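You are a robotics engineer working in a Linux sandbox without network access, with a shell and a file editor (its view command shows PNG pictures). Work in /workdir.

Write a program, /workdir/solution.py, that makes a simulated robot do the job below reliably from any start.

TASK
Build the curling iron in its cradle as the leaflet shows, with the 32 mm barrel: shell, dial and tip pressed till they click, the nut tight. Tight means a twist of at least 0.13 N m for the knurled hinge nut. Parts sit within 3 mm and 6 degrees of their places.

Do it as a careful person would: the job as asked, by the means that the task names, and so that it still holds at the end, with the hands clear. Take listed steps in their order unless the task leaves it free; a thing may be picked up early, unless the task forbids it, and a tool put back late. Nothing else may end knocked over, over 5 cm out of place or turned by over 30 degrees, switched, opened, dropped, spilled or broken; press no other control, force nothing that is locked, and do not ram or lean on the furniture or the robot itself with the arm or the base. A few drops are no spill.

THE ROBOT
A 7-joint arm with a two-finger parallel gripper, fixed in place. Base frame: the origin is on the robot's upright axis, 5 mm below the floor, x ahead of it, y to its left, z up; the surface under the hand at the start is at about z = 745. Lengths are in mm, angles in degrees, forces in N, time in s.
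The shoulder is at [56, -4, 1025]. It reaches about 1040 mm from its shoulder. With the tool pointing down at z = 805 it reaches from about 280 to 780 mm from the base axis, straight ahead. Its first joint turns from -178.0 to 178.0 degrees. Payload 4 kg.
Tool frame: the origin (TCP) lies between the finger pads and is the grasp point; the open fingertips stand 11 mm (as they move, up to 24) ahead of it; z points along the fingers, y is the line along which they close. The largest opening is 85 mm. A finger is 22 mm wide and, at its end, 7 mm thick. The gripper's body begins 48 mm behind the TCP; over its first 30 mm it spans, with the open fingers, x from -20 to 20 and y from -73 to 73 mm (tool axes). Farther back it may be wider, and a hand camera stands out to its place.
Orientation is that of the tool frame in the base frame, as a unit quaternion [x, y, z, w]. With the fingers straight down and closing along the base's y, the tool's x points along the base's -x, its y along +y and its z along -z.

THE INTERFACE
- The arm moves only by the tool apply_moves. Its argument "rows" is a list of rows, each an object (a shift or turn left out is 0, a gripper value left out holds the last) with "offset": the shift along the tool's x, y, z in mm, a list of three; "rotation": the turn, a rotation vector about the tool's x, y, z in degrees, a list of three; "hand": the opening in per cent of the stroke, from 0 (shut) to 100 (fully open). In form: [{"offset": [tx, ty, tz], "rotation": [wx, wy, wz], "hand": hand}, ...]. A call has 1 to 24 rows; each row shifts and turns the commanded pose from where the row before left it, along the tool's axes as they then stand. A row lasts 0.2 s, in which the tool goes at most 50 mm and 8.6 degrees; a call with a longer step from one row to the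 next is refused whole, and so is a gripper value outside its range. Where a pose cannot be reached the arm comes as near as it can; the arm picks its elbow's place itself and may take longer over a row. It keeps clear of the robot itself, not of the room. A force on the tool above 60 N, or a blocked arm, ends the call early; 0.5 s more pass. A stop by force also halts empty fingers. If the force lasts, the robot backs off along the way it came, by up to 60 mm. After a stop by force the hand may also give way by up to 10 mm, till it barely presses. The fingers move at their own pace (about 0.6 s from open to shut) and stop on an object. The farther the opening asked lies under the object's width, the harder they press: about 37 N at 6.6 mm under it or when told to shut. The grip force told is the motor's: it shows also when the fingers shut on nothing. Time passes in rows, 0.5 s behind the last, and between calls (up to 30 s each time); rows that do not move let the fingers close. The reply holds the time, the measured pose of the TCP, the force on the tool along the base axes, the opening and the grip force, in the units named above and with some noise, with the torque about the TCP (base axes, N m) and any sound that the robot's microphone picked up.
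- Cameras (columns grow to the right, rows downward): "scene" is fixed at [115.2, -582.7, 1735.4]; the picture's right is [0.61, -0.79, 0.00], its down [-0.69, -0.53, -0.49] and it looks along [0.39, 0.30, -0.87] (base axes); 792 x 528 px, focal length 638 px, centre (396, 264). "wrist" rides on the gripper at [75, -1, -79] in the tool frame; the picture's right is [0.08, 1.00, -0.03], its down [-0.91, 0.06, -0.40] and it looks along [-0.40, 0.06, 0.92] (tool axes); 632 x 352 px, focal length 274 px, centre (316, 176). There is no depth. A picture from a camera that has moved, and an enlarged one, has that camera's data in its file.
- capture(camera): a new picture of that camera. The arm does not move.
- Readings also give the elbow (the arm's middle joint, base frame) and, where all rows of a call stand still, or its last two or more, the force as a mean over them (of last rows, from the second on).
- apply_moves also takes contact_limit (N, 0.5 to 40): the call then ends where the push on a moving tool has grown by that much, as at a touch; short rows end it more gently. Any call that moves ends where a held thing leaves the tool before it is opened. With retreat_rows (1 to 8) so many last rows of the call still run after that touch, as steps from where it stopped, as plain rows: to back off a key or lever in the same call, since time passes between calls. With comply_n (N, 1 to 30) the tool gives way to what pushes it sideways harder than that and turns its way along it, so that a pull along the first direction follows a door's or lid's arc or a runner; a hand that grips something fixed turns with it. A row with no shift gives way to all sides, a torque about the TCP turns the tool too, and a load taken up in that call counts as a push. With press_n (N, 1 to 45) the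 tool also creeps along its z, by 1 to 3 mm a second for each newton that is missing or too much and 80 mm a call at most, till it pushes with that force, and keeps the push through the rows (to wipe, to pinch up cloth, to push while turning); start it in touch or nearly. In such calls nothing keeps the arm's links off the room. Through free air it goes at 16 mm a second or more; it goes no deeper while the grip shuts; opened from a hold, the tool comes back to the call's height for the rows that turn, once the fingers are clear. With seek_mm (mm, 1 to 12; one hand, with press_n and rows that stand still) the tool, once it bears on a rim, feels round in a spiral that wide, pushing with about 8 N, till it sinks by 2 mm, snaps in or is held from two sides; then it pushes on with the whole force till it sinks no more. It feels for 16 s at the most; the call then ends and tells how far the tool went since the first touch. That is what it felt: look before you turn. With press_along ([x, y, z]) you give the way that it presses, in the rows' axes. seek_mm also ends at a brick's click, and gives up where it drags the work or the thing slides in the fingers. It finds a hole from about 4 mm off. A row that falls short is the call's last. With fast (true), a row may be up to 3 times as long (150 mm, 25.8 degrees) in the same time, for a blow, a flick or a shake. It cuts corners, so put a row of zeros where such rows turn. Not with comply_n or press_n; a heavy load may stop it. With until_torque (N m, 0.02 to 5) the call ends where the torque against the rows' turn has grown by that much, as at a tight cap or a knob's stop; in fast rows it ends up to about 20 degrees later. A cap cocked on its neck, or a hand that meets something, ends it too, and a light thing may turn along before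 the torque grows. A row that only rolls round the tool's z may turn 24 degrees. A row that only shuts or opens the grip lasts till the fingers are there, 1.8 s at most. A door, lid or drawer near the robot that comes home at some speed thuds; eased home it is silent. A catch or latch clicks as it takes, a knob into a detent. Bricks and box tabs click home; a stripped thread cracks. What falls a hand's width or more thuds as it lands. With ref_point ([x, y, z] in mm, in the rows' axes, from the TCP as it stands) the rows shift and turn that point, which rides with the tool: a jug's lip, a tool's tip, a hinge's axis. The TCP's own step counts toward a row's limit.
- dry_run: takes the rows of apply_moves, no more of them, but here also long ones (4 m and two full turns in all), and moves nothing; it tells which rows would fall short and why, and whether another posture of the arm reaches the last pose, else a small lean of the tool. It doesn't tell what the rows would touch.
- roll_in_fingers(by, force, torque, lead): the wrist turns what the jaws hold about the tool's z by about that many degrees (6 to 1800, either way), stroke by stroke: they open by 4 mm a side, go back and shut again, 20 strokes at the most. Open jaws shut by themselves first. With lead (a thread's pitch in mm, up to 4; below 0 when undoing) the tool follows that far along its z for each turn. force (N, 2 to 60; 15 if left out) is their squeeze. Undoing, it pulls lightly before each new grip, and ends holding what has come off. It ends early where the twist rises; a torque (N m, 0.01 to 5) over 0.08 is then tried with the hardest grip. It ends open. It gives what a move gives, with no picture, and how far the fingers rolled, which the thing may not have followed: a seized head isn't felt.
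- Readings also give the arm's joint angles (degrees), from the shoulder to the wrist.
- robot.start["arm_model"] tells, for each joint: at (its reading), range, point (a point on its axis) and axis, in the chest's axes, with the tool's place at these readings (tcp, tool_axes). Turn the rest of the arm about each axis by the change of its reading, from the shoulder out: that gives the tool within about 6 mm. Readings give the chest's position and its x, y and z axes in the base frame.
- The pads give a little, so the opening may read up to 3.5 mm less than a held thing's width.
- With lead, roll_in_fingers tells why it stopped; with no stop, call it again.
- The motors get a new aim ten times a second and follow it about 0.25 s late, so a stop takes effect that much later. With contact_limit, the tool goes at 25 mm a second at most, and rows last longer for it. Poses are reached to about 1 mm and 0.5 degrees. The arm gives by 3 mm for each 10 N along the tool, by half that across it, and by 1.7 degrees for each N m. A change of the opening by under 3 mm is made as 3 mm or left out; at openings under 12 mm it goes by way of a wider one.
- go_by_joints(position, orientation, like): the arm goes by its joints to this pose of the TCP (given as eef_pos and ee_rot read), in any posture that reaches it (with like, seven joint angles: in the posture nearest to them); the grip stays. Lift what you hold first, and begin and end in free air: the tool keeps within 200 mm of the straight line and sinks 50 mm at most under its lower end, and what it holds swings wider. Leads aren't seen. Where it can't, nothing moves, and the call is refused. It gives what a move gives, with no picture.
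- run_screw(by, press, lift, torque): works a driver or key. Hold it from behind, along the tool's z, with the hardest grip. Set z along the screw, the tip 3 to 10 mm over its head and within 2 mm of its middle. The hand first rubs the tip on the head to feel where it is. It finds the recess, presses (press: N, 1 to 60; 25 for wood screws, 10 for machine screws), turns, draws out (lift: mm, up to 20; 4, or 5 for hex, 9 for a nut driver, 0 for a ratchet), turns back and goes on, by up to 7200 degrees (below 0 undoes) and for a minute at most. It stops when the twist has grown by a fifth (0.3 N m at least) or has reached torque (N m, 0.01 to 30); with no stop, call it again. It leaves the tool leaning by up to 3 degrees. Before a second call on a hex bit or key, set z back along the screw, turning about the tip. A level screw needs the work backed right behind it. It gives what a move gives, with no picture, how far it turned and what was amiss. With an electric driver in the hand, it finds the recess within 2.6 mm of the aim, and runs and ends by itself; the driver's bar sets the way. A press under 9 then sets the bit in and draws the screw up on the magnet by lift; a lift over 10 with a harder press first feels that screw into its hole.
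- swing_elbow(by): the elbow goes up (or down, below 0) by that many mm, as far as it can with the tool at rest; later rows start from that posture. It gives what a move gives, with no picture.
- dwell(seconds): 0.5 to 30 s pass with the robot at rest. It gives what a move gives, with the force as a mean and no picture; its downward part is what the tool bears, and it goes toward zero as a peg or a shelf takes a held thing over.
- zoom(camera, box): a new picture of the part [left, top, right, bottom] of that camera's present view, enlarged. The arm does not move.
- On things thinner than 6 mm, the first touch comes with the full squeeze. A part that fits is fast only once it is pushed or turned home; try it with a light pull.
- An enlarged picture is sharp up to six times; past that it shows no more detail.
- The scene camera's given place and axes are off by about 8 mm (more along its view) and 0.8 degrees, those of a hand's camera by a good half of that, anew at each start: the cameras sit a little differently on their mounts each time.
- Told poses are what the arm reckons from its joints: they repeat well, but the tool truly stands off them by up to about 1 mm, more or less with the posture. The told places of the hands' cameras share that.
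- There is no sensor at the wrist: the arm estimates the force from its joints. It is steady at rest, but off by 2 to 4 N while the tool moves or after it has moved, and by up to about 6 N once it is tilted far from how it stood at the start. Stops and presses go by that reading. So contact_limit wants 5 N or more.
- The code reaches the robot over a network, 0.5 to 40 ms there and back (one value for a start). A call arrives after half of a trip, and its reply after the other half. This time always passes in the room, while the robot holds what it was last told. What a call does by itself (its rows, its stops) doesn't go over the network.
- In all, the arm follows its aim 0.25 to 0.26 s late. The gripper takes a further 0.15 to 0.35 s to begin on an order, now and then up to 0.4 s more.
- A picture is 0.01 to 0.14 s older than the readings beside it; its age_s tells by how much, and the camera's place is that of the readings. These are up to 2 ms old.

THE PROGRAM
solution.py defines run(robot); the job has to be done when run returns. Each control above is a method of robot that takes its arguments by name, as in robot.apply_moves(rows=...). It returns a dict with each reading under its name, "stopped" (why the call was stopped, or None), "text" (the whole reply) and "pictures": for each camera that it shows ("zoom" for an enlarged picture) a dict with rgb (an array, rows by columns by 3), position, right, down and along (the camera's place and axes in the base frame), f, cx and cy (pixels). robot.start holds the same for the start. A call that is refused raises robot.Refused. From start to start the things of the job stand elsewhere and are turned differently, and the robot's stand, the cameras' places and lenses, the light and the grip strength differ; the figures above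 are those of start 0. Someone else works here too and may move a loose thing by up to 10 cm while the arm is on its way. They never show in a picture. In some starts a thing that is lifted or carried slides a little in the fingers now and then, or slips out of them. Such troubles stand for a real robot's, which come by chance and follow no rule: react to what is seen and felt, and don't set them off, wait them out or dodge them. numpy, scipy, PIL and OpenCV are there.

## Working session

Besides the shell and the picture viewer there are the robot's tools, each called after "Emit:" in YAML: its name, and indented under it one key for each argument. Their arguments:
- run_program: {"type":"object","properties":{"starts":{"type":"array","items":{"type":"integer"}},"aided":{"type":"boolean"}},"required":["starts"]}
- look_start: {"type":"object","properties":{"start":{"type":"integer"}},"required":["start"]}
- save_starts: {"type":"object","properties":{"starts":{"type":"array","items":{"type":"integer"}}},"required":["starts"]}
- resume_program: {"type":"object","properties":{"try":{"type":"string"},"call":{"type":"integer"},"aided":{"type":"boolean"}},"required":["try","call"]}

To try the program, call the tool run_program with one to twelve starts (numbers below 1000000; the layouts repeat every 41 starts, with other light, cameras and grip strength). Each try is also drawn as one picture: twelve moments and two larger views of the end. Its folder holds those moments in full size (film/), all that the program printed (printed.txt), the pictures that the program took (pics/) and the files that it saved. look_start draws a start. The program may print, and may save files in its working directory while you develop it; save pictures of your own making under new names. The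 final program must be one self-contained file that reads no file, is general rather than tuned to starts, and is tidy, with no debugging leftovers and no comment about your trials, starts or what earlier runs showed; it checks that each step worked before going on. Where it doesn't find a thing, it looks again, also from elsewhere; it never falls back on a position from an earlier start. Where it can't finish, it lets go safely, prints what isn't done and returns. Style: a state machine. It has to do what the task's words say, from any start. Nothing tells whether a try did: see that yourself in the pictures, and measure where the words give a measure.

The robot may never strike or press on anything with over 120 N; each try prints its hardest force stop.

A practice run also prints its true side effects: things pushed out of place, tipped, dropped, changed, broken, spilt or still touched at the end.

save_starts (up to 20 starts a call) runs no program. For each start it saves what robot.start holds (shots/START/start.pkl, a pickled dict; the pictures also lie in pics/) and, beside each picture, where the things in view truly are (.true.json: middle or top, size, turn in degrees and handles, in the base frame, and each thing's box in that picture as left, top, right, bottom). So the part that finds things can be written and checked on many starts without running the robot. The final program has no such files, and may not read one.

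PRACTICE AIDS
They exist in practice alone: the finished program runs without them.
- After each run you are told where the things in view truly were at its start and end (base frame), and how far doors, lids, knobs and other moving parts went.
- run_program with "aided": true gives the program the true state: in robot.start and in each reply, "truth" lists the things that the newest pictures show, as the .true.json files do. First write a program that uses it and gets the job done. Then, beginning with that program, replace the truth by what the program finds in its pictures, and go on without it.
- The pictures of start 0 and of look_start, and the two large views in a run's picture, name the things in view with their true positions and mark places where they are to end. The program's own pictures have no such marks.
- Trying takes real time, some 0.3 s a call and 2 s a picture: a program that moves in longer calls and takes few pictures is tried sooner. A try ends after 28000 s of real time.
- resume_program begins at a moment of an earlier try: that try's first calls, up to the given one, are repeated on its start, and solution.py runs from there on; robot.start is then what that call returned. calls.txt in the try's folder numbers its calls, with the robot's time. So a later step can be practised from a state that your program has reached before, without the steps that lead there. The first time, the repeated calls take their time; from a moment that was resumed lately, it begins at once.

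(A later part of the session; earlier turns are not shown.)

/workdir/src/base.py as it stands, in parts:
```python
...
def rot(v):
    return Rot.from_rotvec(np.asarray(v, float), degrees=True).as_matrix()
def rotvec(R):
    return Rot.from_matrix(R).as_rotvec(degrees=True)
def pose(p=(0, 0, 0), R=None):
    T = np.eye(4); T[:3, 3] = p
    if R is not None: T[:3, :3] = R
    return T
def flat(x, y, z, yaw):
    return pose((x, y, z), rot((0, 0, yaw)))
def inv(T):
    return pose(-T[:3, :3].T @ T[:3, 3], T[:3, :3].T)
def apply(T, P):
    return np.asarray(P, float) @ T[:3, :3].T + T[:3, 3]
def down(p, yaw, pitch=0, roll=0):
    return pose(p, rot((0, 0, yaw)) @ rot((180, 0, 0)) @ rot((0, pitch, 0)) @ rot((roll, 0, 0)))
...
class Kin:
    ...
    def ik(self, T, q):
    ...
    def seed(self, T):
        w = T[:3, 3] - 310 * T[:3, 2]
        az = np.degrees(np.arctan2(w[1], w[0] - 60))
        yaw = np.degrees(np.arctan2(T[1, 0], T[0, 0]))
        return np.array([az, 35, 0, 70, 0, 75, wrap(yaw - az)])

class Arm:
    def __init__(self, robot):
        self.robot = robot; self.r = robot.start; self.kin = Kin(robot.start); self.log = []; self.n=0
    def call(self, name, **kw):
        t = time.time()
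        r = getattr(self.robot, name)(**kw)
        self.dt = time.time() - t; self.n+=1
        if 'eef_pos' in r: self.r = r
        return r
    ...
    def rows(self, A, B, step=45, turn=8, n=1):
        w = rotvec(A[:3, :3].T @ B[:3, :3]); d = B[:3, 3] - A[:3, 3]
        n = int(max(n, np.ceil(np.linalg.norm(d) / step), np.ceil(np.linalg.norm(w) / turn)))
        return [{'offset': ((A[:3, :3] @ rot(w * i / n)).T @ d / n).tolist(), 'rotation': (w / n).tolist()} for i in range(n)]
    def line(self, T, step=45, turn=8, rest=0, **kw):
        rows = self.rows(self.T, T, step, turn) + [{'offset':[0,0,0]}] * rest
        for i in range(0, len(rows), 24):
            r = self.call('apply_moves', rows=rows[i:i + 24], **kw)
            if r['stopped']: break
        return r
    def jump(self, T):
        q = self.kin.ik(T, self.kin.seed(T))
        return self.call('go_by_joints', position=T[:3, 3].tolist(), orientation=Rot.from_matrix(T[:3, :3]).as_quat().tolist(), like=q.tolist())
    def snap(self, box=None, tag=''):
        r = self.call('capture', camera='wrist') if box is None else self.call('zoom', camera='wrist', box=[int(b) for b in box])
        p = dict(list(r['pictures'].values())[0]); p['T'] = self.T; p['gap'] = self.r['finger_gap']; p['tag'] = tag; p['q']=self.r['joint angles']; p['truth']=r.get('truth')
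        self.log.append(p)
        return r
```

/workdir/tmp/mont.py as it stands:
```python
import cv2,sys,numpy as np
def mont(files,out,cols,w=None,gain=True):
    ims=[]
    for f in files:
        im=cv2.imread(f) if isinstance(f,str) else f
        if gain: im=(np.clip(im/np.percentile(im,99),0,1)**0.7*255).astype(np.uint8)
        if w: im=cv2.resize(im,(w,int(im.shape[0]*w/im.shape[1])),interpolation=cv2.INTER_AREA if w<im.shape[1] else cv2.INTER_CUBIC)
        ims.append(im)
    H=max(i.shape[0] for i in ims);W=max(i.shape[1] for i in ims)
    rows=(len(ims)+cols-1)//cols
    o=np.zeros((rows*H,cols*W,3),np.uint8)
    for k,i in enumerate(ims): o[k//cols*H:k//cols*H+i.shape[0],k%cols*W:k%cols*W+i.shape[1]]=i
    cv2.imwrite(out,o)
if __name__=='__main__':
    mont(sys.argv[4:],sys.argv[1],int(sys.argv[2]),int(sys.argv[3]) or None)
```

```bash
cd /workdir; R=$(ls -d runs/* | tail -1); cut -c1-200 $R/printed.txt
```

```text
[0.3, 0, 0] 1 0 {} err [-0.2 -0.7  0.4] [ 0.2 -0.1 -0.1] [-0.8, 3.0, 0.7] 4.7
[0.3, 0, 0] 1 0 {} err [-0.4 -0.6  0.3] [ 0.2 -0.1 -0.1] [-0.8, 3.1, 0.9] 5.4
[0.3, 0, 0] 1 0 {} err [0.2 0.3 0.4] [ 0.1 -0.1 -0.1] [-0.6, 1.8, 1.1] 6.2
[0.3, 0, 0] 1 0 {} err [-0.1  0.2  0.4] [ 0.2 -0.1 -0.1] [-0.5, 1.8, 1.1] 6.9
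[0.3, 0, 0] 1 0 {} err [-0.4  0.2  0.5] [ 0.2 -0.1 -0.1] [-0.6, 1.9, 1.0] 7.6
[0.3, 0, 0] 1 0 {} err [-0.2  0.4  0.7] [ 0.1 -0.1 -0.1] [-0.8, 2.0, 1.4] 8.3
[0.3, 0, 0] 1 0 {} err [ 0.2  0.2 -0.1] [ 0.2 -0.  -0.1] [0.3, 0.7, 1.4] 9.1
[0.3, 0, 0] 1 0 {} err [-0.1  0.2 -0.1] [ 0.2 -0.1 -0.1] [0.3, 0.9, 1.4] 9.8
[-0.3, 0, 0] 1 0 {} err [0.3 0.2 0. ] [ 0.1 -0.1 -0.1] [0.2, 1.0, 1.4] 10.5
[-0.3, 0, 0] 1 0 {} err [0.6 0.2 0. ] [ 0.2 -0.1 -0.1] [0.4, 0.9, 1.4] 11.2
[-0.3, 0, 0] 1 0 {} err [0.2 0.2 0.2] [ 0.1 -0.1 -0.1] [-0.1, 0.7, 0.6] 11.9
[-0.3, 0, 0] 1 0 {} err [ 0.4  0.4 -0.3] [ 0.2 -0.1 -0.1] [0.2, 1.2, 0.4] 12.7
[-0.3, 0, 0] 1 0 {} err [-0.3 -0.2  0. ] [ 0.2 -0.1 -0.1] [1.4, 1.8, -0.3] 13.4
[-0.3, 0, 0] 1 0 {} err [ 0.1 -0.2  0.1] [ 0.1 -0.1 -0.1] [1.5, 1.8, -0.5] 14.1
[0, 0.3, 0] 1 0 {} err [-0.3  0.3 -0.1] [ 0.1 -0.1 -0.1] [0.3, 0.5, 0.1] 14.8
[0, 0.3, 0] 1 0 {} err [-0.3 -0.1 -0.1] [ 0.2 -0.1 -0.1] [0.4, 0.4, 0.1] 15.6
[0, 0.3, 0] 1 0 {} err [-0.4 -0.4 -0.2] [ 0.2 -0.1 -0.1] [0.4, 0.4, 0.1] 16.3
[0, 0.3, 0] 1 0 {} err [-0.4 -0.7 -0.2] [ 0.1 -0.1 -0.1] [0.3, 0.6, 0.2] 17.0
[0, 0.3, 0] 1 0 {} err [-0.3  0.1  0. ] [ 0.1 -0.1 -0.1] [0.4, 0.7, 1.3] 17.7
[0, 0.3, 0] 1 0 {} err [-0.3 -0.2  0. ] [ 0.1 -0.1 -0.1] [0.5, 0.7, 1.3] 18.5
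[0, 0, -1] 1 0 {} err [-0.1  0.2 -0.1] [ 0.2 -0.1 -0.1] [0.5, 1.7, 1.3] 19.2
[0, 0, -1] 1 0 {} err [-0.1  0.1 -0.2] [ 0.2 -0.1 -0.1] [-0.1, 0.6, 1.4] 19.9
[0, 0, -1] 1 0 {} err [-0.4  0.1 -0.4] [ 0.1 -0.1 -0.1] [0.1, 1.1, 1.9] 20.6
[0, 0, -1] 1 0 {} err [-0.3  0.1 -0.3] [ 0.2 -0.1 -0.1] [0.3, 1.2, 1.8] 21.4
[0, 0, -1] 1 0 {} err [-0.3  0.1  0.7] [ 0.2 -0.1 -0.1] [0.4, 1.2, 1.9] 22.1
[0, 0, -1] 1 0 {} err [-0.4  0.1  0.5] [ 0.2 -0.1 -0.1] [0.3, 1.6, 1.9] 22.8
[0, 0, -5] 5 0 {} err [-0.3  0.2  0. ] [ 0.2 -0.1 -0.1] [0.5, 1.6, 2.6] 24.3
[0, 0, -5] 5 0 {} err [-0.1  0.2  0.2] [ 0.2 -0.1 -0.1] [-0.6, 1.5, 2.6] 25.9
[0, 0, -5] 5 0 {} err [-0.2 -0.  -0.4] [ 0.2 -0.  -0.1] [0.8, 1.2, 2.7] 27.4
[0, 0, -5] 5 0 {} err [-0.1 -0.2 -0.5] [ 0.2 -0.  -0.1] [0.1, 1.4, 3.7] 28.9
[0, 0, 20] 2 0 {} err [-0.4  0.1 -0.2] [ 0.1 -0.1 -0.1] [0.3, 1.9, -0.7] 29.8
[0, 0, -20] 10 0 {} err [ 0.   0.1 -0.3] [ 0.2 -0.  -0.1] [-0.4, 1.3, 3.1] 32.4
[0, 0, 20] 2 0 {} err [-0.6  0.3  0.4] [ 0.1 -0.1 -0.1] [-0.4, 1.6, -1.9] 33.3
[0, 0, -20] 10 0 {} err [-0.4  0.2  0.3] [ 0.2 -0.  -0.1] [0.7, 1.9, 1.8] 35.8
[0, 0, 20] 2 0 {} err [-0.2 -0.   0.1] [ 0.1 -0.1 -0.1] [-0.3, 1.8, -0.6] 36.7
[0, 0, -20] 10 0 {} err [ 0.1 -0.   0. ] [ 0.2 -0.  -0.1] [0.5, 1.3, 1.8] 39.2
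[0, 0, 20] 2 0 {} err [-0.2 -0.   0.1] [ 0.1 -0.1 -0.1] [0.6, 1.0, 0.2] 40.2
[0, 0, -20] 2 0 {'contact_limit': 8} err [-0.2  0.2  0.2] [ 0.2 -0.1 -0.1] [-0.2, 1.5, 2.6] 41.5
[0, 0, 20] 2 0 {} err [-0.2  0.4  0.4] [ 0.2 -0.1 -0.1] [0.4, 1.0, 0.7] 42.4
[0, 0, -20] 2 0 {'contact_limit': 8} err [ 0.1  0.4 -0.3] [ 0.2 -0.  -0.1] [0.4, 0.9, 1.5] 43.7
[0, 0, 20] 2 0 {} err [-0.5  0.5  0.6] [ 0.2 -0.1 -0.1] [0.6, 1.0, -0.5] 44.7
[0, 0, -20] 2 0 {'contact_limit': 8} err [-0.6  0.1 -0.3] [ 0.2 -0.  -0.1] [0.7, 1.0, 2.1] 46.1
[0, 0, 0] 1 5 {} err [-0.4  0.1  0.1] [ 0.2 -0.1 -0.1] [0.6, 1.0, 1.5] 47.9
[0.1, 0, 0] 1 5 {} err [-0.5  0.1  0.1] [ 0.2 -0.1 -0.1] [0.7, 0.8, 1.4] 49.6
[0.1, 0, 0] 1 5 {} err [-0.6  0.1  0.1] [ 0.2 -0.1 -0.1] [0.7, 0.9, 1.6] 51.3
[0.1, 0, 0] 1 5 {} err [-0.7  0.1  0.1] [ 0.2 -0.1 -0.1] [0.6, 1.0, 1.5] 53.0
```

```bash
cd /workdir; python3 - <<'E'
import re
s=open('src/base.py').read()
s=s.replace("self.log = []; self.n=0","self.log = []; self.n=0; self.cmd=self.T")
s=s.replace("rows = self.rows(self.T, T, step, turn) + [{'offset':[0,0,0]}] * rest","rows = self.rows(self.cmd, T, step, turn) + [{}] * rest; self.cmd=T.copy()")
s=s.replace("            if r['stopped']: break","            if r['stopped']:\n                self.cmd=self.T; break")
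s=s.replace("        q = self.kin.ik(T, self.kin.seed(T))\n","        q = self.kin.ik(T, self.kin.seed(T)); self.cmd=T.copy()\n")
open('src/base.py','w').write(s)
E
cat > tmp/e3.py <<'E'
def run(robot):
    a=Arm(robot)
    for i,az in enumerate(range(-100,61,20)):
        T=down((60+520*np.cos(np.radians(az)),520*np.sin(np.radians(az)),1080),az-90)
        a.jump(T) if i==0 else a.line(T)
        a.snap(tag='survey')
    for b in ([0,176,316,352],[316,176,632,352]): a.snap(b,'fingers')
    pickle.dump(a.log,open('log.pkl','wb'))
E
cat src/base.py tmp/e3.py > solution.py
```

```text
(no output)
```

Emit:
run_program:
  starts: [14]
  aided: true

```text
start 14: the program ran to its end; ended at 19 s after 20 calls; force stops 0; side effects: none; picture: runs/006_start14/film.png
truly, at the start (base frame, mm): lower handle shell middle [537.0, -378.0, 763.0], turned -85.0 degrees; medium barrel middle [494.0, 256.0, 755.0], turned 84.0 degrees; control board middle [286.0, -389.0, 756.0], turned -150.0 degrees; cord swivel middle [443.0, -406.0, 747.0], turned 39.0 degrees; power button middle [388.0, 424.0, 748.0], turned -167.0 degrees; iron clamp middle [385.0, -132.0, 752.0], turned 91.0 degrees; upper handle shell middle [301.0, -514.0, 747.0], turned -167.0 degrees; heat dial middle [355.0, -403.0, 745.0], turned 147.0 degrees; knurled hinge nut middle [413.0, 93.0, 745.0], turned 130.0 degrees; cool tip middle [398.0, 364.0, 754.0], turned 175.0 degrees; leaflet middle [785.0, -172.0, 871.0], turned -102.0 degrees
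truly, at the end (base frame, mm): lower handle shell middle [537.0, -378.0, 763.0], turned -85.0 degrees; medium barrel middle [494.0, 256.0, 755.0], turned 84.0 degrees; control board middle [286.0, -389.0, 756.0], turned -150.0 degrees; cord swivel middle [443.0, -406.0, 747.0], turned 39.0 degrees; power button middle [388.0, 424.0, 748.0], turned -167.0 degrees; iron clamp middle [385.0, -132.0, 752.0], turned 91.0 degrees; upper handle shell middle [301.0, -514.0, 747.0], turned -167.0 degrees; heat dial middle [355.0, -403.0, 745.0], turned 147.0 degrees; knurled hinge nut middle [413.0, 93.0, 745.0], turned 130.0 degrees; cool tip middle [398.0, 364.0, 754.0], turned 175.0 degrees; thin barrel middle [440.0, 269.0, 753.0], turned 83.0 degrees
```

```bash
cd /workdir; R=$(ls -d runs/* | tail -1); echo $R; python3 tmp/mont.py tmp/c.png 3 0 $(ls $R/pics/*.png | tail -11)
```

```text
runs/006_start14
```

View /workdir/tmp/c.png

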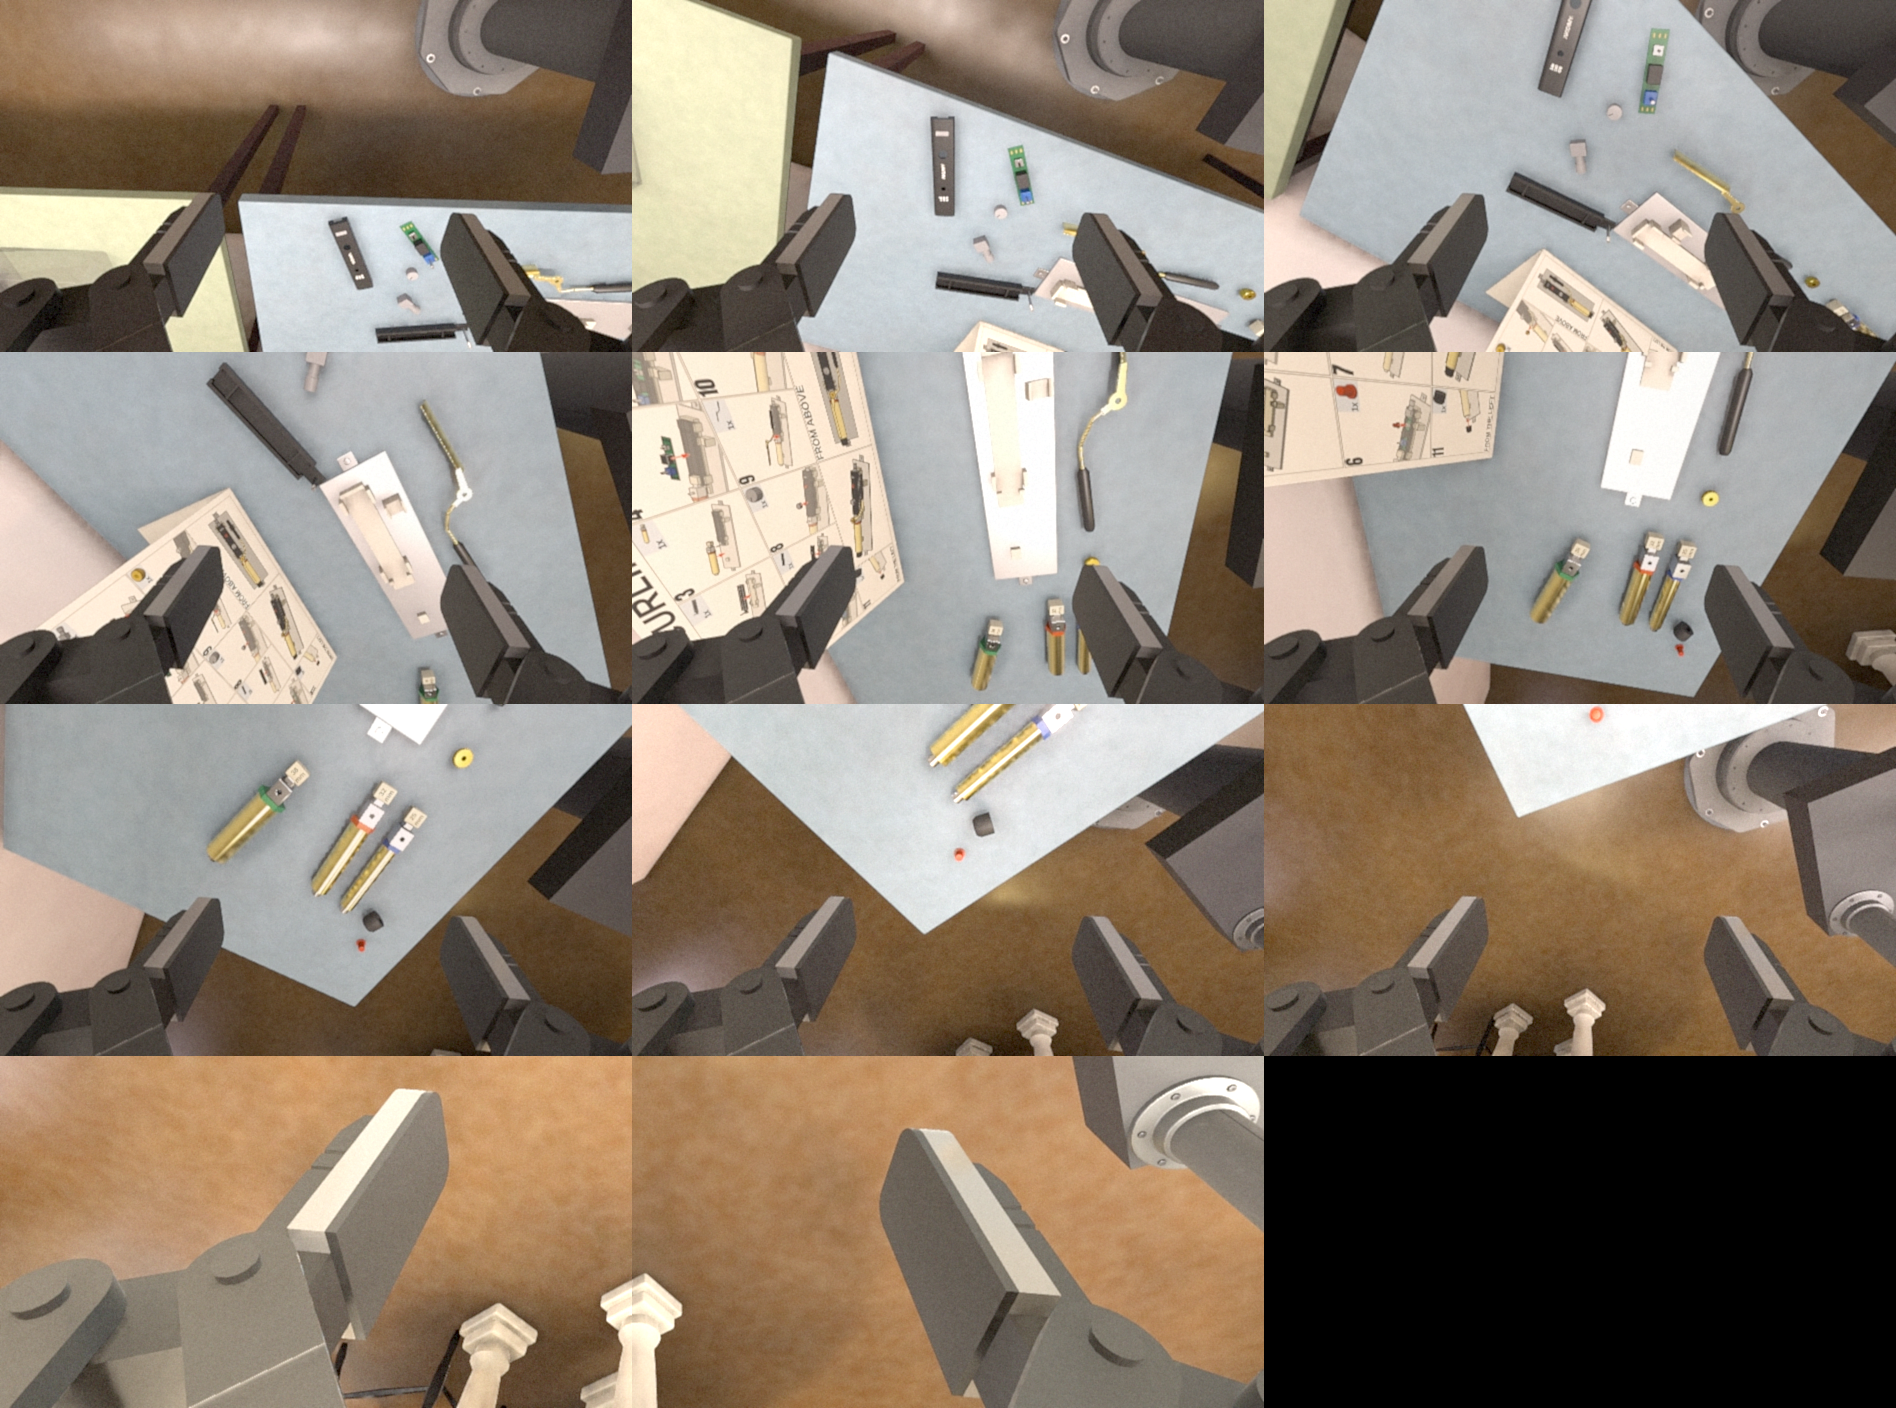

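```bash
cd /workdir; python3 - <<'E'
import pickle,numpy as np
L=pickle.load(open('runs/006_start14/log.pkl','rb'))
def bp(p,u,v,z):
    d=p['along']+p['right']*(u-p['cx'])/p['f']+p['down']*(v-p['cy'])/p['f']
    return p['position']+d*(z-p['position'][2])/d[2]
print(bp(L[3],385,100,743),bp(L[3],321,130,743),bp(L[5],338,136,743),bp(L[5],408,146,743))
E
cat > tmp/e4.py <<'E'
def proj(p,P):
    d=np.asarray(P,float)-p['position']
    return np.stack([p['cx']+p['f']*(d@p['right'])/(d@p['along']),p['cy']+p['f']*(d@p['down'])/(d@p['along'])],-1)
def run(robot):
    a=Arm(robot)
    w=robot.start['pictures']['wrist']
    X=inv(a.T)@pose(w['position'],np.array([w['right'],w['down'],w['along']]).T)
    def cam():
        C=a.T@X
        return dict(position=C[:3,3],right=C[:3,0],down=C[:3,1],along=C[:3,2],f=w['f'],cx=w['cx'],cy=w['cy'])
    def view(P,yaw,dist,pitch=0,roll=0):
        T=down((0,0,0),yaw,pitch,roll)
        q=X[:3,3]+dist*(X[:3,2]-.2*X[:3,1])
        T[:3,3]=np.array(P)-T[:3,:3]@q
        try: a.jump(T)
        except Exception as e:
            print('no',P,yaw,e);return False
        a.call('dwell',seconds=.5)
        return True
    def zoom(P,k,tag):
        u,v=proj(cam(),P)
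        u=np.clip(u,316/k,632-316/k);v=np.clip(v,176/k,352-176/k)
        a.snap([u-316/k,v-176/k,u+316/k,v+176/k],tag)
    C=flat(524,-86,745,-96)
    for yaw,pitch,roll in ((-96,0,0),(84,0,0),(174,0,0),(-40,15,0),(130,20,0),(-96,0,-25),(84,-20,20)):
        if view(apply(C,(0,0,0)),yaw,330,pitch,roll):
            a.snap(tag='cradle')
            for x in (-140,-40,50,140): zoom(apply(C,(x,0,5)),3,'cradle')
    for t in robot.start['truth']:
        if t['name'] in ('leaflet','thin barrel','thick barrel'): continue
        L=max(t['size']); F=flat(*t['centre'],t['yaw'])
        az=np.degrees(np.arctan2(t['centre'][1],t['centre'][0]-60))
        for yaw,pitch in ((az-110,0),(az+100,15),(az+165,20),(az-20,25)):
            if view(t['centre'],yaw,230,pitch):
                if L>100:
                    zoom(t['centre'],1.5 if L<200 else 1,t['name'])
                    for x in np.linspace(-L/2+25,L/2-25,int(L/60)+1): zoom(apply(F,(x,0,0)),3.5,t['name'])
                else: zoom(t['centre'],5 if L<40 else 4,t['name'])
    view((330,-270,745),-110,300)
    for h in (100,70,50,30,15,0):
        a.call('apply_moves',rows=[{'hand':h}])
        for b in ([60,160,380,340],[250,160,570,340]): a.snap(b,'fingers')
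    for p in a.log: p['truth']=None
    pickle.dump((a.log,robot.start['truth']),open('log.pkl','wb'))
E
cat src/base.py tmp/e4.py > solution.py
```

```text
[ 423.09935838 -270.82448587  743.        ] [ 521.35870732 -288.41152144  743.        ] [573.04245508  81.63613142 743.        ] [468.17341856  90.72193643 743.        ]
```

```bash
cd /workdir; sed -i 's/flat(524,-86,745,-96)/flat(496,-97,745,-97.5)/' tmp/e4.py; cat src/base.py tmp/e4.py > solution.py
```

```text
(no output)
```

Emit:
run_program:
  starts: [14]
  aided: true

```text
start 14: the program ran to its end; ended at 428 s after 242 calls; force stops 0; side effects: none; picture: runs/007_start14/film.png
truly, at the start (base frame, mm): lower handle shell middle [537.0, -378.0, 763.0], turned -85.0 degrees; medium barrel middle [494.0, 256.0, 755.0], turned 84.0 degrees; control board middle [286.0, -389.0, 756.0], turned -150.0 degrees; cord swivel middle [443.0, -406.0, 747.0], turned 39.0 degrees; power button middle [388.0, 424.0, 748.0], turned -167.0 degrees; iron clamp middle [385.0, -132.0, 752.0], turned 91.0 degrees; upper handle shell middle [301.0, -514.0, 747.0], turned -167.0 degrees; heat dial middle [355.0, -403.0, 745.0], turned 147.0 degrees; knurled hinge nut middle [413.0, 93.0, 745.0], turned 130.0 degrees; cool tip middle [398.0, 364.0, 754.0], turned 175.0 degrees; leaflet middle [785.0, -172.0, 871.0], turned -102.0 degrees
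truly, at the end (base frame, mm): lower handle shell middle [537.0, -378.0, 763.0], turned -85.0 degrees; medium barrel middle [494.0, 256.0, 755.0], turned 84.0 degrees; control board middle [286.0, -389.0, 756.0], turned -150.0 degrees; cord swivel middle [443.0, -406.0, 747.0], turned 39.0 degrees; power button middle [388.0, 424.0, 748.0], turned -167.0 degrees; iron clamp middle [385.0, -132.0, 752.0], turned 91.0 degrees; upper handle shell middle [301.0, -514.0, 747.0], turned -167.0 degrees; heat dial middle [355.0, -403.0, 745.0], turned 147.0 degrees; knurled hinge nut middle [413.0, 93.0, 745.0], turned 130.0 degrees; cool tip middle [398.0, 364.0, 754.0], turned 175.0 degrees
no [537.0, -378.0, 763.0] 126.60483549675396 'NoneType' object has no attribute 'tolist'
no [385.0, -132.0, 752.0] -42.10471940851043 it found no way there; nothing moved
no [301.0, -514.0, 747.0] 100.12054647257962 'NoneType' object has no attribute 'tolist'
no [413.0, 93.0, 745.0] -5.240459534408268 it found no way there; nothing moved
```

```bash
cd /workdir; R=$(ls -d runs/* | tail -1); echo $R; ls -la $R; python3 - <<E
import pickle,collections
L,t=pickle.load(open('$R/log.pkl','rb'))
d=collections.defaultdict(list)
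for i,p in enumerate(L): d[p['tag']].append(i)
for k,v in d.items(): print(k,v[0],v[-1])
E
```

```text
runs/007_start14
total 96752
drwxr-xr-x 4 agent agent     4096 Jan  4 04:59 .
drwxr-xr-x 8 agent agent     4096 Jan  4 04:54 ..
-rw-r--r-- 1 agent agent     4361 Jan  1  1970 calls.txt
drwxr-xr-x 2 agent agent     4096 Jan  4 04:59 film
-rw-r--r-- 1 agent agent  1499324 Jan  1  1970 film.png
-rw-r--r-- 1 agent agent 97524260 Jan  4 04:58 log.pkl
drwxr-xr-x 2 agent agent    12288 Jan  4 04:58 pics
-rw-r--r-- 1 agent agent      340 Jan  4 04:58 printed.txt
-rw-r--r-- 1 agent agent     6530 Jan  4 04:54 solution.py
cradle 0 34
lower handle shell 35 49
medium barrel 50 69
control board 70 81
cord swivel 82 85
power button 86 89
iron clamp 90 110
upper handle shell 111 122
heat dial 123 126
knurled hinge nut 127 129
cool tip 130 133
fingers 134 145
```

```bash
cd /workdir; cat > src/vision.py <<'E'

# ---------------------------------------------------------------- shapes

class Shape:
    """A rigid thing as convex solids with their edges, for matching against pictures."""

    def __init__(self, spacing=2.0):
        self.spacing = spacing
        self.solids, self.cones, self.corners = [], [], []
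        self.points, self.tangents, self.sides = [], [], []
        self.ready = False

    def _edge(self, a, b, n1, n2):
        length = np.linalg.norm(b - a)
        if length > 1.4:
            n = max(1, int(length / self.spacing + .37))
            self.points += list(a + np.outer((np.arange(n) + .5) / n, b - a))
            self.tangents += [(b - a) / length] * n
            self.sides += [(n1, n2)] * n

    def prism(self, outline, lo, hi, axis=2, at=np.eye(4), edges=True):
        """A convex outline, drawn out from lo to hi along one axis."""
        ends = [apply(at, np.insert(np.array(outline, float), axis, h, 1)) for h in (lo, hi)]
        up, middle = at[:3, axis], ends[0].mean(0)
        normals = np.cross(np.roll(ends[0], -1, 0) - ends[0], up)
        normals /= np.linalg.norm(normals, axis=1)[:, None]
        normals *= np.sign((ends[0][0] - middle) @ normals[0])
        planes = [np.r_[n, n @ p] for n, p in zip(normals, ends[0])]
        self.solids.append(np.array(planes + [np.r_[-up, -up @ ends[0][0]], np.r_[up, up @ ends[1][0]]]))
        self.corners += [*ends[0], *ends[1]]
        for i in range(len(normals) if edges else 0):
            self._edge(ends[0][i], ends[1][i], normals[i], normals[i - 1])
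            for end, n in zip(ends, (-up, up)):
                self._edge(end[i - 1], end[i], normals[i - 1], n)
        return self

    def box(self, x0, x1, y0, y1, z0, z1, **more):
        x0, x1, y0, y1 = *sorted((x0, x1)), *sorted((y0, y1))
        return self.prism([(x0, y0), (x1, y0), (x1, y1), (x0, y1)], z0, z1, **more)

    def ring(self, centre, axis, radius):
        """A circle that shows on a surface, such as the rim of a hole."""
        u, v = across(np.array(axis, float))
        n = max(12, int(2 * np.pi * radius / self.spacing + .37))
        for a in np.arange(n) * 2 * np.pi / n:
            self.points.append(np.array(centre) + radius * (np.cos(a) * u + np.sin(a) * v))
            self.tangents.append(np.cos(a) * v - np.sin(a) * u)
            self.sides.append((np.zeros(3), np.zeros(3)))
        return self

    def mark(self, x0, x1, y0, y1, z):
        """A rectangle that shows on a level surface."""
        c = np.array([(x0, y0, z), (x1, y0, z), (x1, y1, z), (x0, y1, z)], float)
        for i in range(4):
            self._edge(c[i - 1], c[i], np.zeros(3), np.zeros(3))
        return self

    def lathe(self, origin, axis, profile, rims=True):
        """A turned solid; the profile lists (distance along the axis, radius)."""
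        origin, axis = np.array(origin, float), np.array(axis, float) / np.linalg.norm(axis)
        u, v = across(axis)
        a = np.arange(12) * np.pi / 6
        radial = np.outer(np.cos(a), u) + np.outer(np.sin(a), v)
        for (h0, r0), (h1, r1) in zip(profile, profile[1:]):
            if h1 > h0:
                normals = radial * (h1 - h0) + axis * (r0 - r1)
                normals /= np.linalg.norm(normals, axis=1)[:, None]
                foot = origin + h0 * axis
                offsets = np.sum(normals * (foot + .965 * r0 * radial), 1)
                caps = [np.r_[-axis, -axis @ foot], np.r_[axis, axis @ foot + h1 - h0]]
                self.solids.append(np.vstack([np.c_[normals, offsets], caps]))
                self.cones.append((origin, axis, h0, r0, h1, r1))
        for h, r in profile:
            self.corners += list(origin + h * axis + r * radial)
            if rims:
                self.ring(origin + h * axis, axis, r)
        return self

    def rod(self, a, b, radius):
        d = np.subtract(b, a)
        return self.lathe(a, d, [(0, radius), (np.linalg.norm(d), radius)], rims=False)

    def _finish(self):
        """Pack the solids, and drop edges that lie in a flat joint of two of them."""
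        self.planes = np.tile([0., 0, 0, 1e6], (len(self.solids), max(map(len, self.solids)), 1))
        for slot, planes in zip(self.planes, self.solids):
            slot[:len(planes)] = planes
        self.corners = np.array(self.corners)
        self.points, self.tangents = np.reshape(self.points, (-1, 3)), np.reshape(self.tangents, (-1, 3))
        n1, n2 = np.reshape(self.sides, (-1, 2, 3)).transpose(1, 0, 2)
        lean = np.sum(n1 * n2, 1)[:, None]
        back1, back2 = n2 - lean * n1, n1 - lean * n2
        beyond = [self._inside(self.points + .2 * d) for d in (back1 - .5 * n1, back2 - .5 * n2, n1 + n2)]
        self.keep = ~((beyond[0] ^ beyond[1]) & ~beyond[2]) & (lean[:, 0] < .9)
        self.ready = True

    def _inside(self, P):
        return (np.einsum('smk,nk->nsm', self.planes[..., :3], P) < self.planes[..., 3]).all(2).any(1)

    def hides(self, P, eye):
        """Which of these points the shape hides from the eye (all in the shape's frame)."""
        if not self.ready:
            self._finish()
        N = self.planes[..., :3].reshape(-1, 3).astype(np.float32)
        room = (self.planes[..., 3].ravel() - .12 - N @ eye).astype(np.float32)
        rate = (P - eye).astype(np.float32) @ N.T
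        rate[rate == 0] = 1e-9
        t = (room / rate).reshape(len(P), *self.planes.shape[:2])
        leaving = (rate > 0).reshape(t.shape)
        return (np.where(leaving, 0, t).max(2) < np.where(leaving, t, 1).min(2)).any(1)

    def edges(self, eye):
        """Points and directions of all sharp edges and of the outlines seen from the eye."""
        if not self.ready:
            self._finish()
        P, D = [self.points[self.keep]], [self.tangents[self.keep]]
        for origin, axis, h0, r0, h1, r1 in self.cones:
            h = (eye - origin) @ axis
            u = eye - origin - h * axis
            c = (r0 + (r1 - r0) * (h - h0) / (h1 - h0)) / max(np.linalg.norm(u), 1e-6)
            if abs(c) < .95:
                u /= np.linalg.norm(u)
                n = max(1, int((h1 - h0) / self.spacing + .37))
                for side in (-1, 1):
                    w = c * u + side * np.sqrt(1 - c * c) * np.cross(axis, u)
                    a, b = origin + h0 * axis + r0 * w, origin + h1 * axis + r1 * w
                    P.append(a + np.outer((np.arange(n) + .5) / n, b - a))
                    D.append(np.tile((b - a) / np.linalg.norm(b - a), (n, 1)))
        return np.vstack(P), np.vstack(D)


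def across(axis):
    u = np.cross(axis, (1, 0, 0) if abs(axis[0]) < .8 else (0, 1, 0))
    u /= np.linalg.norm(u)
    return u, np.cross(axis, u)


# ---------------------------------------------------------------- pictures and matching

def camera_of(picture):
    axes = np.array([picture['right'], picture['down'], picture['along']]).T
    return pose(picture['position'], Rot.from_matrix(axes).as_matrix())


class Shot:
    """A picture with its camera; `hiders` lists (shape, pose) of what may stand in the way."""

    def __init__(self, picture, fix=np.eye(4), hiders=()):
        self.rgb = np.asarray(picture['rgb'])
        self.told = camera_of(picture)
        self.cam = self.told @ fix
        self.f, self.centre = picture['f'], np.array([picture['cx'], picture['cy']]) - .5
        self.size = np.array(self.rgb.shape[1::-1])
        self.hiders = list(hiders)
        self.blurs = {}

    def project(self, P):
        Q = apply(inv(self.cam), P)
        return self.centre + self.f * Q[..., :2] / np.maximum(Q[..., 2:], 1)

    def at_height(self, uv, z):
        """The points at height z that show at these pixels."""
        d = (np.asarray(uv, float) - self.centre) / self.f @ self.cam[:3, :2].T + self.cam[:3, 2]
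        return self.cam[:3, 3] + d * (z - self.cam[2, 3]) / np.minimum(d[..., 2:], -1e-3)

    def shows(self, P, margin=3):
        uv = self.project(P)
        seen = (uv > margin).all(1) & (uv < self.size - 1 - margin).all(1)
        for shape, T in self.hiders:
            seen[seen] = ~shape.hides(apply(inv(T), P[seen]), apply(inv(T), self.cam[:3, 3]))
        return seen

    def sample(self, uv, blur):
        blur = round(blur * 4) / 4
        if blur not in self.blurs:
            self.blurs[blur] = cv2.GaussianBlur(self.rgb.astype(np.float32), (0, 0), blur)
        uv = uv.astype(np.float32)
        return cv2.remap(self.blurs[blur], uv[..., 0], uv[..., 1], cv2.INTER_LINEAR,
                         borderMode=cv2.BORDER_REPLICATE)


class Edges:
    """The visible edge points of a shape in one shot, and the contrast found across each of them.

    Offsets are in mm at the point's distance. `grad` is the offset's change for a shift of the point.
    """

    def __init__(self, shot, shape, T, reach, most=600):
        eye = apply(inv(T), shot.cam[:3, 3])
        P, D = shape.edges(eye)
        index = np.flatnonzero(shot.shows(apply(T, P)))
        index = index[::max(1, len(index) // (2 * most))]
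        index = index[~shape.hides(P[index], eye)]
        ray = P[index] - eye
        index = index[np.linalg.norm(np.cross(ray, D[index]), axis=1) > .2 * np.linalg.norm(ray, axis=1)]
        self.index, self.n = index, len(index)
        self.P, D = apply(T, P[index]), D[index] @ T[:3, :3].T
        self.uv = shot.project(self.P)
        along = shot.project(self.P + .1 * D) - self.uv
        along /= np.linalg.norm(along, axis=1)[:, None]
        self.normal = along[:, ::-1] * (1, -1)
        Q = apply(inv(shot.cam), self.P)
        self.grad = np.c_[self.normal, -np.sum(self.normal * Q[:, :2], 1) / Q[:, 2]] @ shot.cam[:3, :3].T
        self.scale = shot.f / Q[:, 2]
        self.pixel = 1 / np.median(self.scale) if self.n else 1.
        self.step = max(self.pixel / 2, reach / 24)
        self.half = int(np.ceil(reach / self.step)) + 2
        self.contrast = np.zeros((self.n, 2 * self.half + 1), np.float32)
        if self.n:
            s = np.arange(-self.half - 1, self.half + 2) * self.step
            uv = self.uv[:, None] + (self.normal * self.scale[:, None])[:, None] * s[:, None]
            blur = max(.5, .7 * self.step / self.pixel)
            line = np.mean([shot.sample(uv + k * max(1, blur) * along[:, None], blur) for k in (-2.4, -1.2, 0, 1.2, 2.4)], 0)
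            rise = np.linalg.norm(line[:, 2:] - line[:, :-2], axis=2) / np.sqrt(line[:, 1:-1].mean(2) + 15)
            self.contrast = rise / max(2.5 * np.percentile(rise, 30), .12)

    def jacobian(self, frame):
        """Offsets per mm and per degree of the shape's motion along and about the frame's axes."""
        turn = np.cross(self.P - frame[:3, 3], self.grad) * np.pi / 180
        return np.c_[self.grad @ frame[:3, :3], turn @ frame[:3, :3]]

    def peaks(self):
        """The contrast where it stands out from its surroundings, scaled to 0..1."""
        around = cv2.blur(self.contrast, (9, 1), borderType=cv2.BORDER_REPLICATE)
        return np.maximum(self.contrast - around, 0) / (self.contrast + 1.5)

    def nearest(self, expected, width):
        """Offset and weight of the best edge near the expected offset of each point."""
        c = self.contrast
        left, mid, right = c[:, :-2], c[:, 1:-1], c[:, 2:]
        top = (mid >= left) & (mid > right) & (mid > 1)
        fraction = .5 * (left - right) / np.where(top, left - 2 * mid + right, -1e9)
        offset = (np.arange(1 - self.half, self.half) + fraction) * self.step
        worth = top * mid / (mid + 3) * np.exp(-.5 * ((offset - np.reshape(expected, (-1, 1))) / width) ** 2)
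        best = np.arange(self.n), worth.argmax(1)
        return offset[best], worth[best]


def moved(T, frame, d):
    """T shifted and turned by d = (mm, degrees) along and about the frame's axes."""
    return frame @ pose(d[:3], rot(d[3:])) @ inv(frame) @ T


def span(shape):
    if not shape.ready:
        shape._finish()
    return np.linalg.norm(np.ptp(shape.corners, axis=0))


def search(shots, shape, T, ranges, frame=None):
    """The pose, within the six ranges about the frame's axes, at which most edges are met."""
    frame = T if frame is None else frame
    ranges = np.array(ranges, float)
    lever = np.r_[1, 1, 1, [span(shape) / 2 * np.pi / 180] * 3]
    reach = min(np.linalg.norm((ranges * lever)[:3]) + (ranges * lever)[3:].max(), 30)
    sets = [e for e in (Edges(s, shape, T, reach, 400 // len(shots)) for s in shots) if e.n]
    if not sets:
        return T
    step = 1.3 * np.mean([e.step for e in sets])
    while np.prod(2 * np.ceil(ranges * lever / step) + 1) > 30000:
        step *= 1.1
    axes = [np.linspace(-r, r, 2 * int(np.ceil(r * k / step)) + 1) for r, k in zip(ranges, lever)]
    grid = np.stack(np.meshgrid(*axes), -1).reshape(-1, 6).astype(np.float32)
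    total = np.zeros(len(grid))
    for e in sets:
        worth = cv2.GaussianBlur(e.peaks(), (7, 1), .5 * step / e.step)
        worth[:, [0, -1]] = 0
        for row, J in zip(worth, (e.jacobian(frame) / e.step).astype(np.float32)):
            total += row.take((grid @ J + e.half + .5).astype(np.int32), mode='clip')
    return moved(T, frame, grid[total.argmax()].astype(float))


def refine(shots, shape, T, free, frame=None, prior=None, widths=(1.2, .6, .3)):
    """Pull the pose onto the nearest edges. `free` tells how far it may stray from the prior on each axis.

    Gives the pose, the share of edge points that were met, and the pose's spread along the axes.
    """
    frame = T if frame is None else frame
    prior = T if prior is None else prior
    hold = np.diag(1 / np.maximum(free, 1e-4) ** 2)
    share, spread = 0., np.array(free, float)
    for width in widths:
        sets = [e for e in (Edges(s, shape, T, 3 * width + 1) for s in shots) if e.n]
        if sum(e.n for e in sets) < 8:
            return T, 0., spread
        off = inv(frame) @ T @ inv(prior) @ frame
        off = np.r_[off[:3, 3], rotvec(off[:3, :3])]
        d = np.zeros(6)
        for _ in range(5):
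            H, g, met = hold.copy(), -hold @ off, []
            for e in sets:
                J = e.jacobian(frame)
                offset, worth = e.nearest(J @ d, max(width, e.pixel))
                weight = worth / (.3 + e.pixel) ** 2
                H += (J.T * weight) @ J
                g += (J.T * weight) @ offset
                met.append((worth > .2) & (abs(offset - J @ d) < .35 + .5 * e.pixel))
            d = np.linalg.solve(H, g)
        T = moved(T, frame, d)
        share, spread = np.concatenate(met).mean(), np.sqrt(np.diag(np.linalg.inv(H)))
    return T, share, spread
E
cat > tmp/dev.py <<'E'
import sys; sys.path.insert(0,'/workdir/tmp')
import os
for f in ('base','vision','models'):
    if os.path.exists(f'/workdir/src/{f}.py'): exec(open(f'/workdir/src/{f}.py').read())
from mont import mont
np.set_printoptions(precision=2,suppress=True,linewidth=170)
def bright(rgb):
    im=np.ascontiguousarray(rgb[...,::-1]); return (np.clip(im/np.percentile(im,99.5),0,1)**0.7*255).astype(np.uint8)
def overlay(shot,items,k=1.5):
    im=cv2.resize(bright(shot.rgb),None,fx=k,fy=k,interpolation=cv2.INTER_CUBIC)
    for shape,T in items:
        e=Edges(shot,shape,T,1,3000)
        if not e.n: continue
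        o,w=e.nearest(0,.4)
        for (u,v),oo,ww in zip(e.uv,o,w):
            good=ww>.2 and abs(oo)<.35+.5*e.pixel
            cv2.circle(im,(int(((u+.5)*k-.5)*16),int(((v+.5)*k-.5)*16)),14,(0,255,0) if good else (0,0,255),-1,cv2.LINE_AA,4)
    return im
def rect(shot,T,xr,yr,z,k=5,axis=2,grid=10):
    """view on plane axis=z of frame T, with tick marks"""
    a=np.arange(xr[0],xr[1],1/k);b=np.arange(yr[1],yr[0],-1/k)
    A,B=np.meshgrid(a,b);P=np.insert(np.stack([A,B],-1),axis,z,-1)
    uv=shot.project(apply(T,P)).astype(np.float32)
    im=cv2.remap(bright(shot.rgb),uv[...,0],uv[...,1],cv2.INTER_CUBIC)
    return ticks(im,xr,yr,k,grid)
def ticks(im,xr,yr,k,grid):
    for x in range(int(np.ceil(xr[0]/grid)*grid),int(xr[1]),grid):
        cv2.putText(im,str(x),(int((x-xr[0])*k)-8,10),0,.35,(255,0,255))
        for y in range(int(np.ceil(yr[0]/grid)*grid),int(yr[1]),grid):
            cv2.drawMarker(im,(int((x-xr[0])*k),int((yr[1]-y)*k)),(255,0,255),0,5)
            cv2.putText(im,str(y),(0,int((yr[1]-y)*k)+4),0,.35,(255,0,255))
    return im
def xyy(T): return np.r_[T[:3,3],Rot.from_matrix(T[:3,:3]).as_euler('ZYX',degrees=True)]
E
cat > tmp/m1.py <<'E'
exec(open('/workdir/tmp/dev.py').read())
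L,tr=pickle.load(open('runs/007_start14/log.pkl','rb'))
S=[Shot(p) for p in L[:35]]
mont([bright(S[i].rgb) for i in (0,1,2,3,4,13,14,23,24,28,29,34)],'tmp/c.png',3,gain=False)
C=flat(496,-97,742,-97.5)
mont([rect(S[i],C,(-220,220),(-70,70),0,4,grid=20) for i in (0,5,10)],'tmp/a.png',1,gain=False)
E
python3 tmp/m1.py
```

```text
(no output)
```

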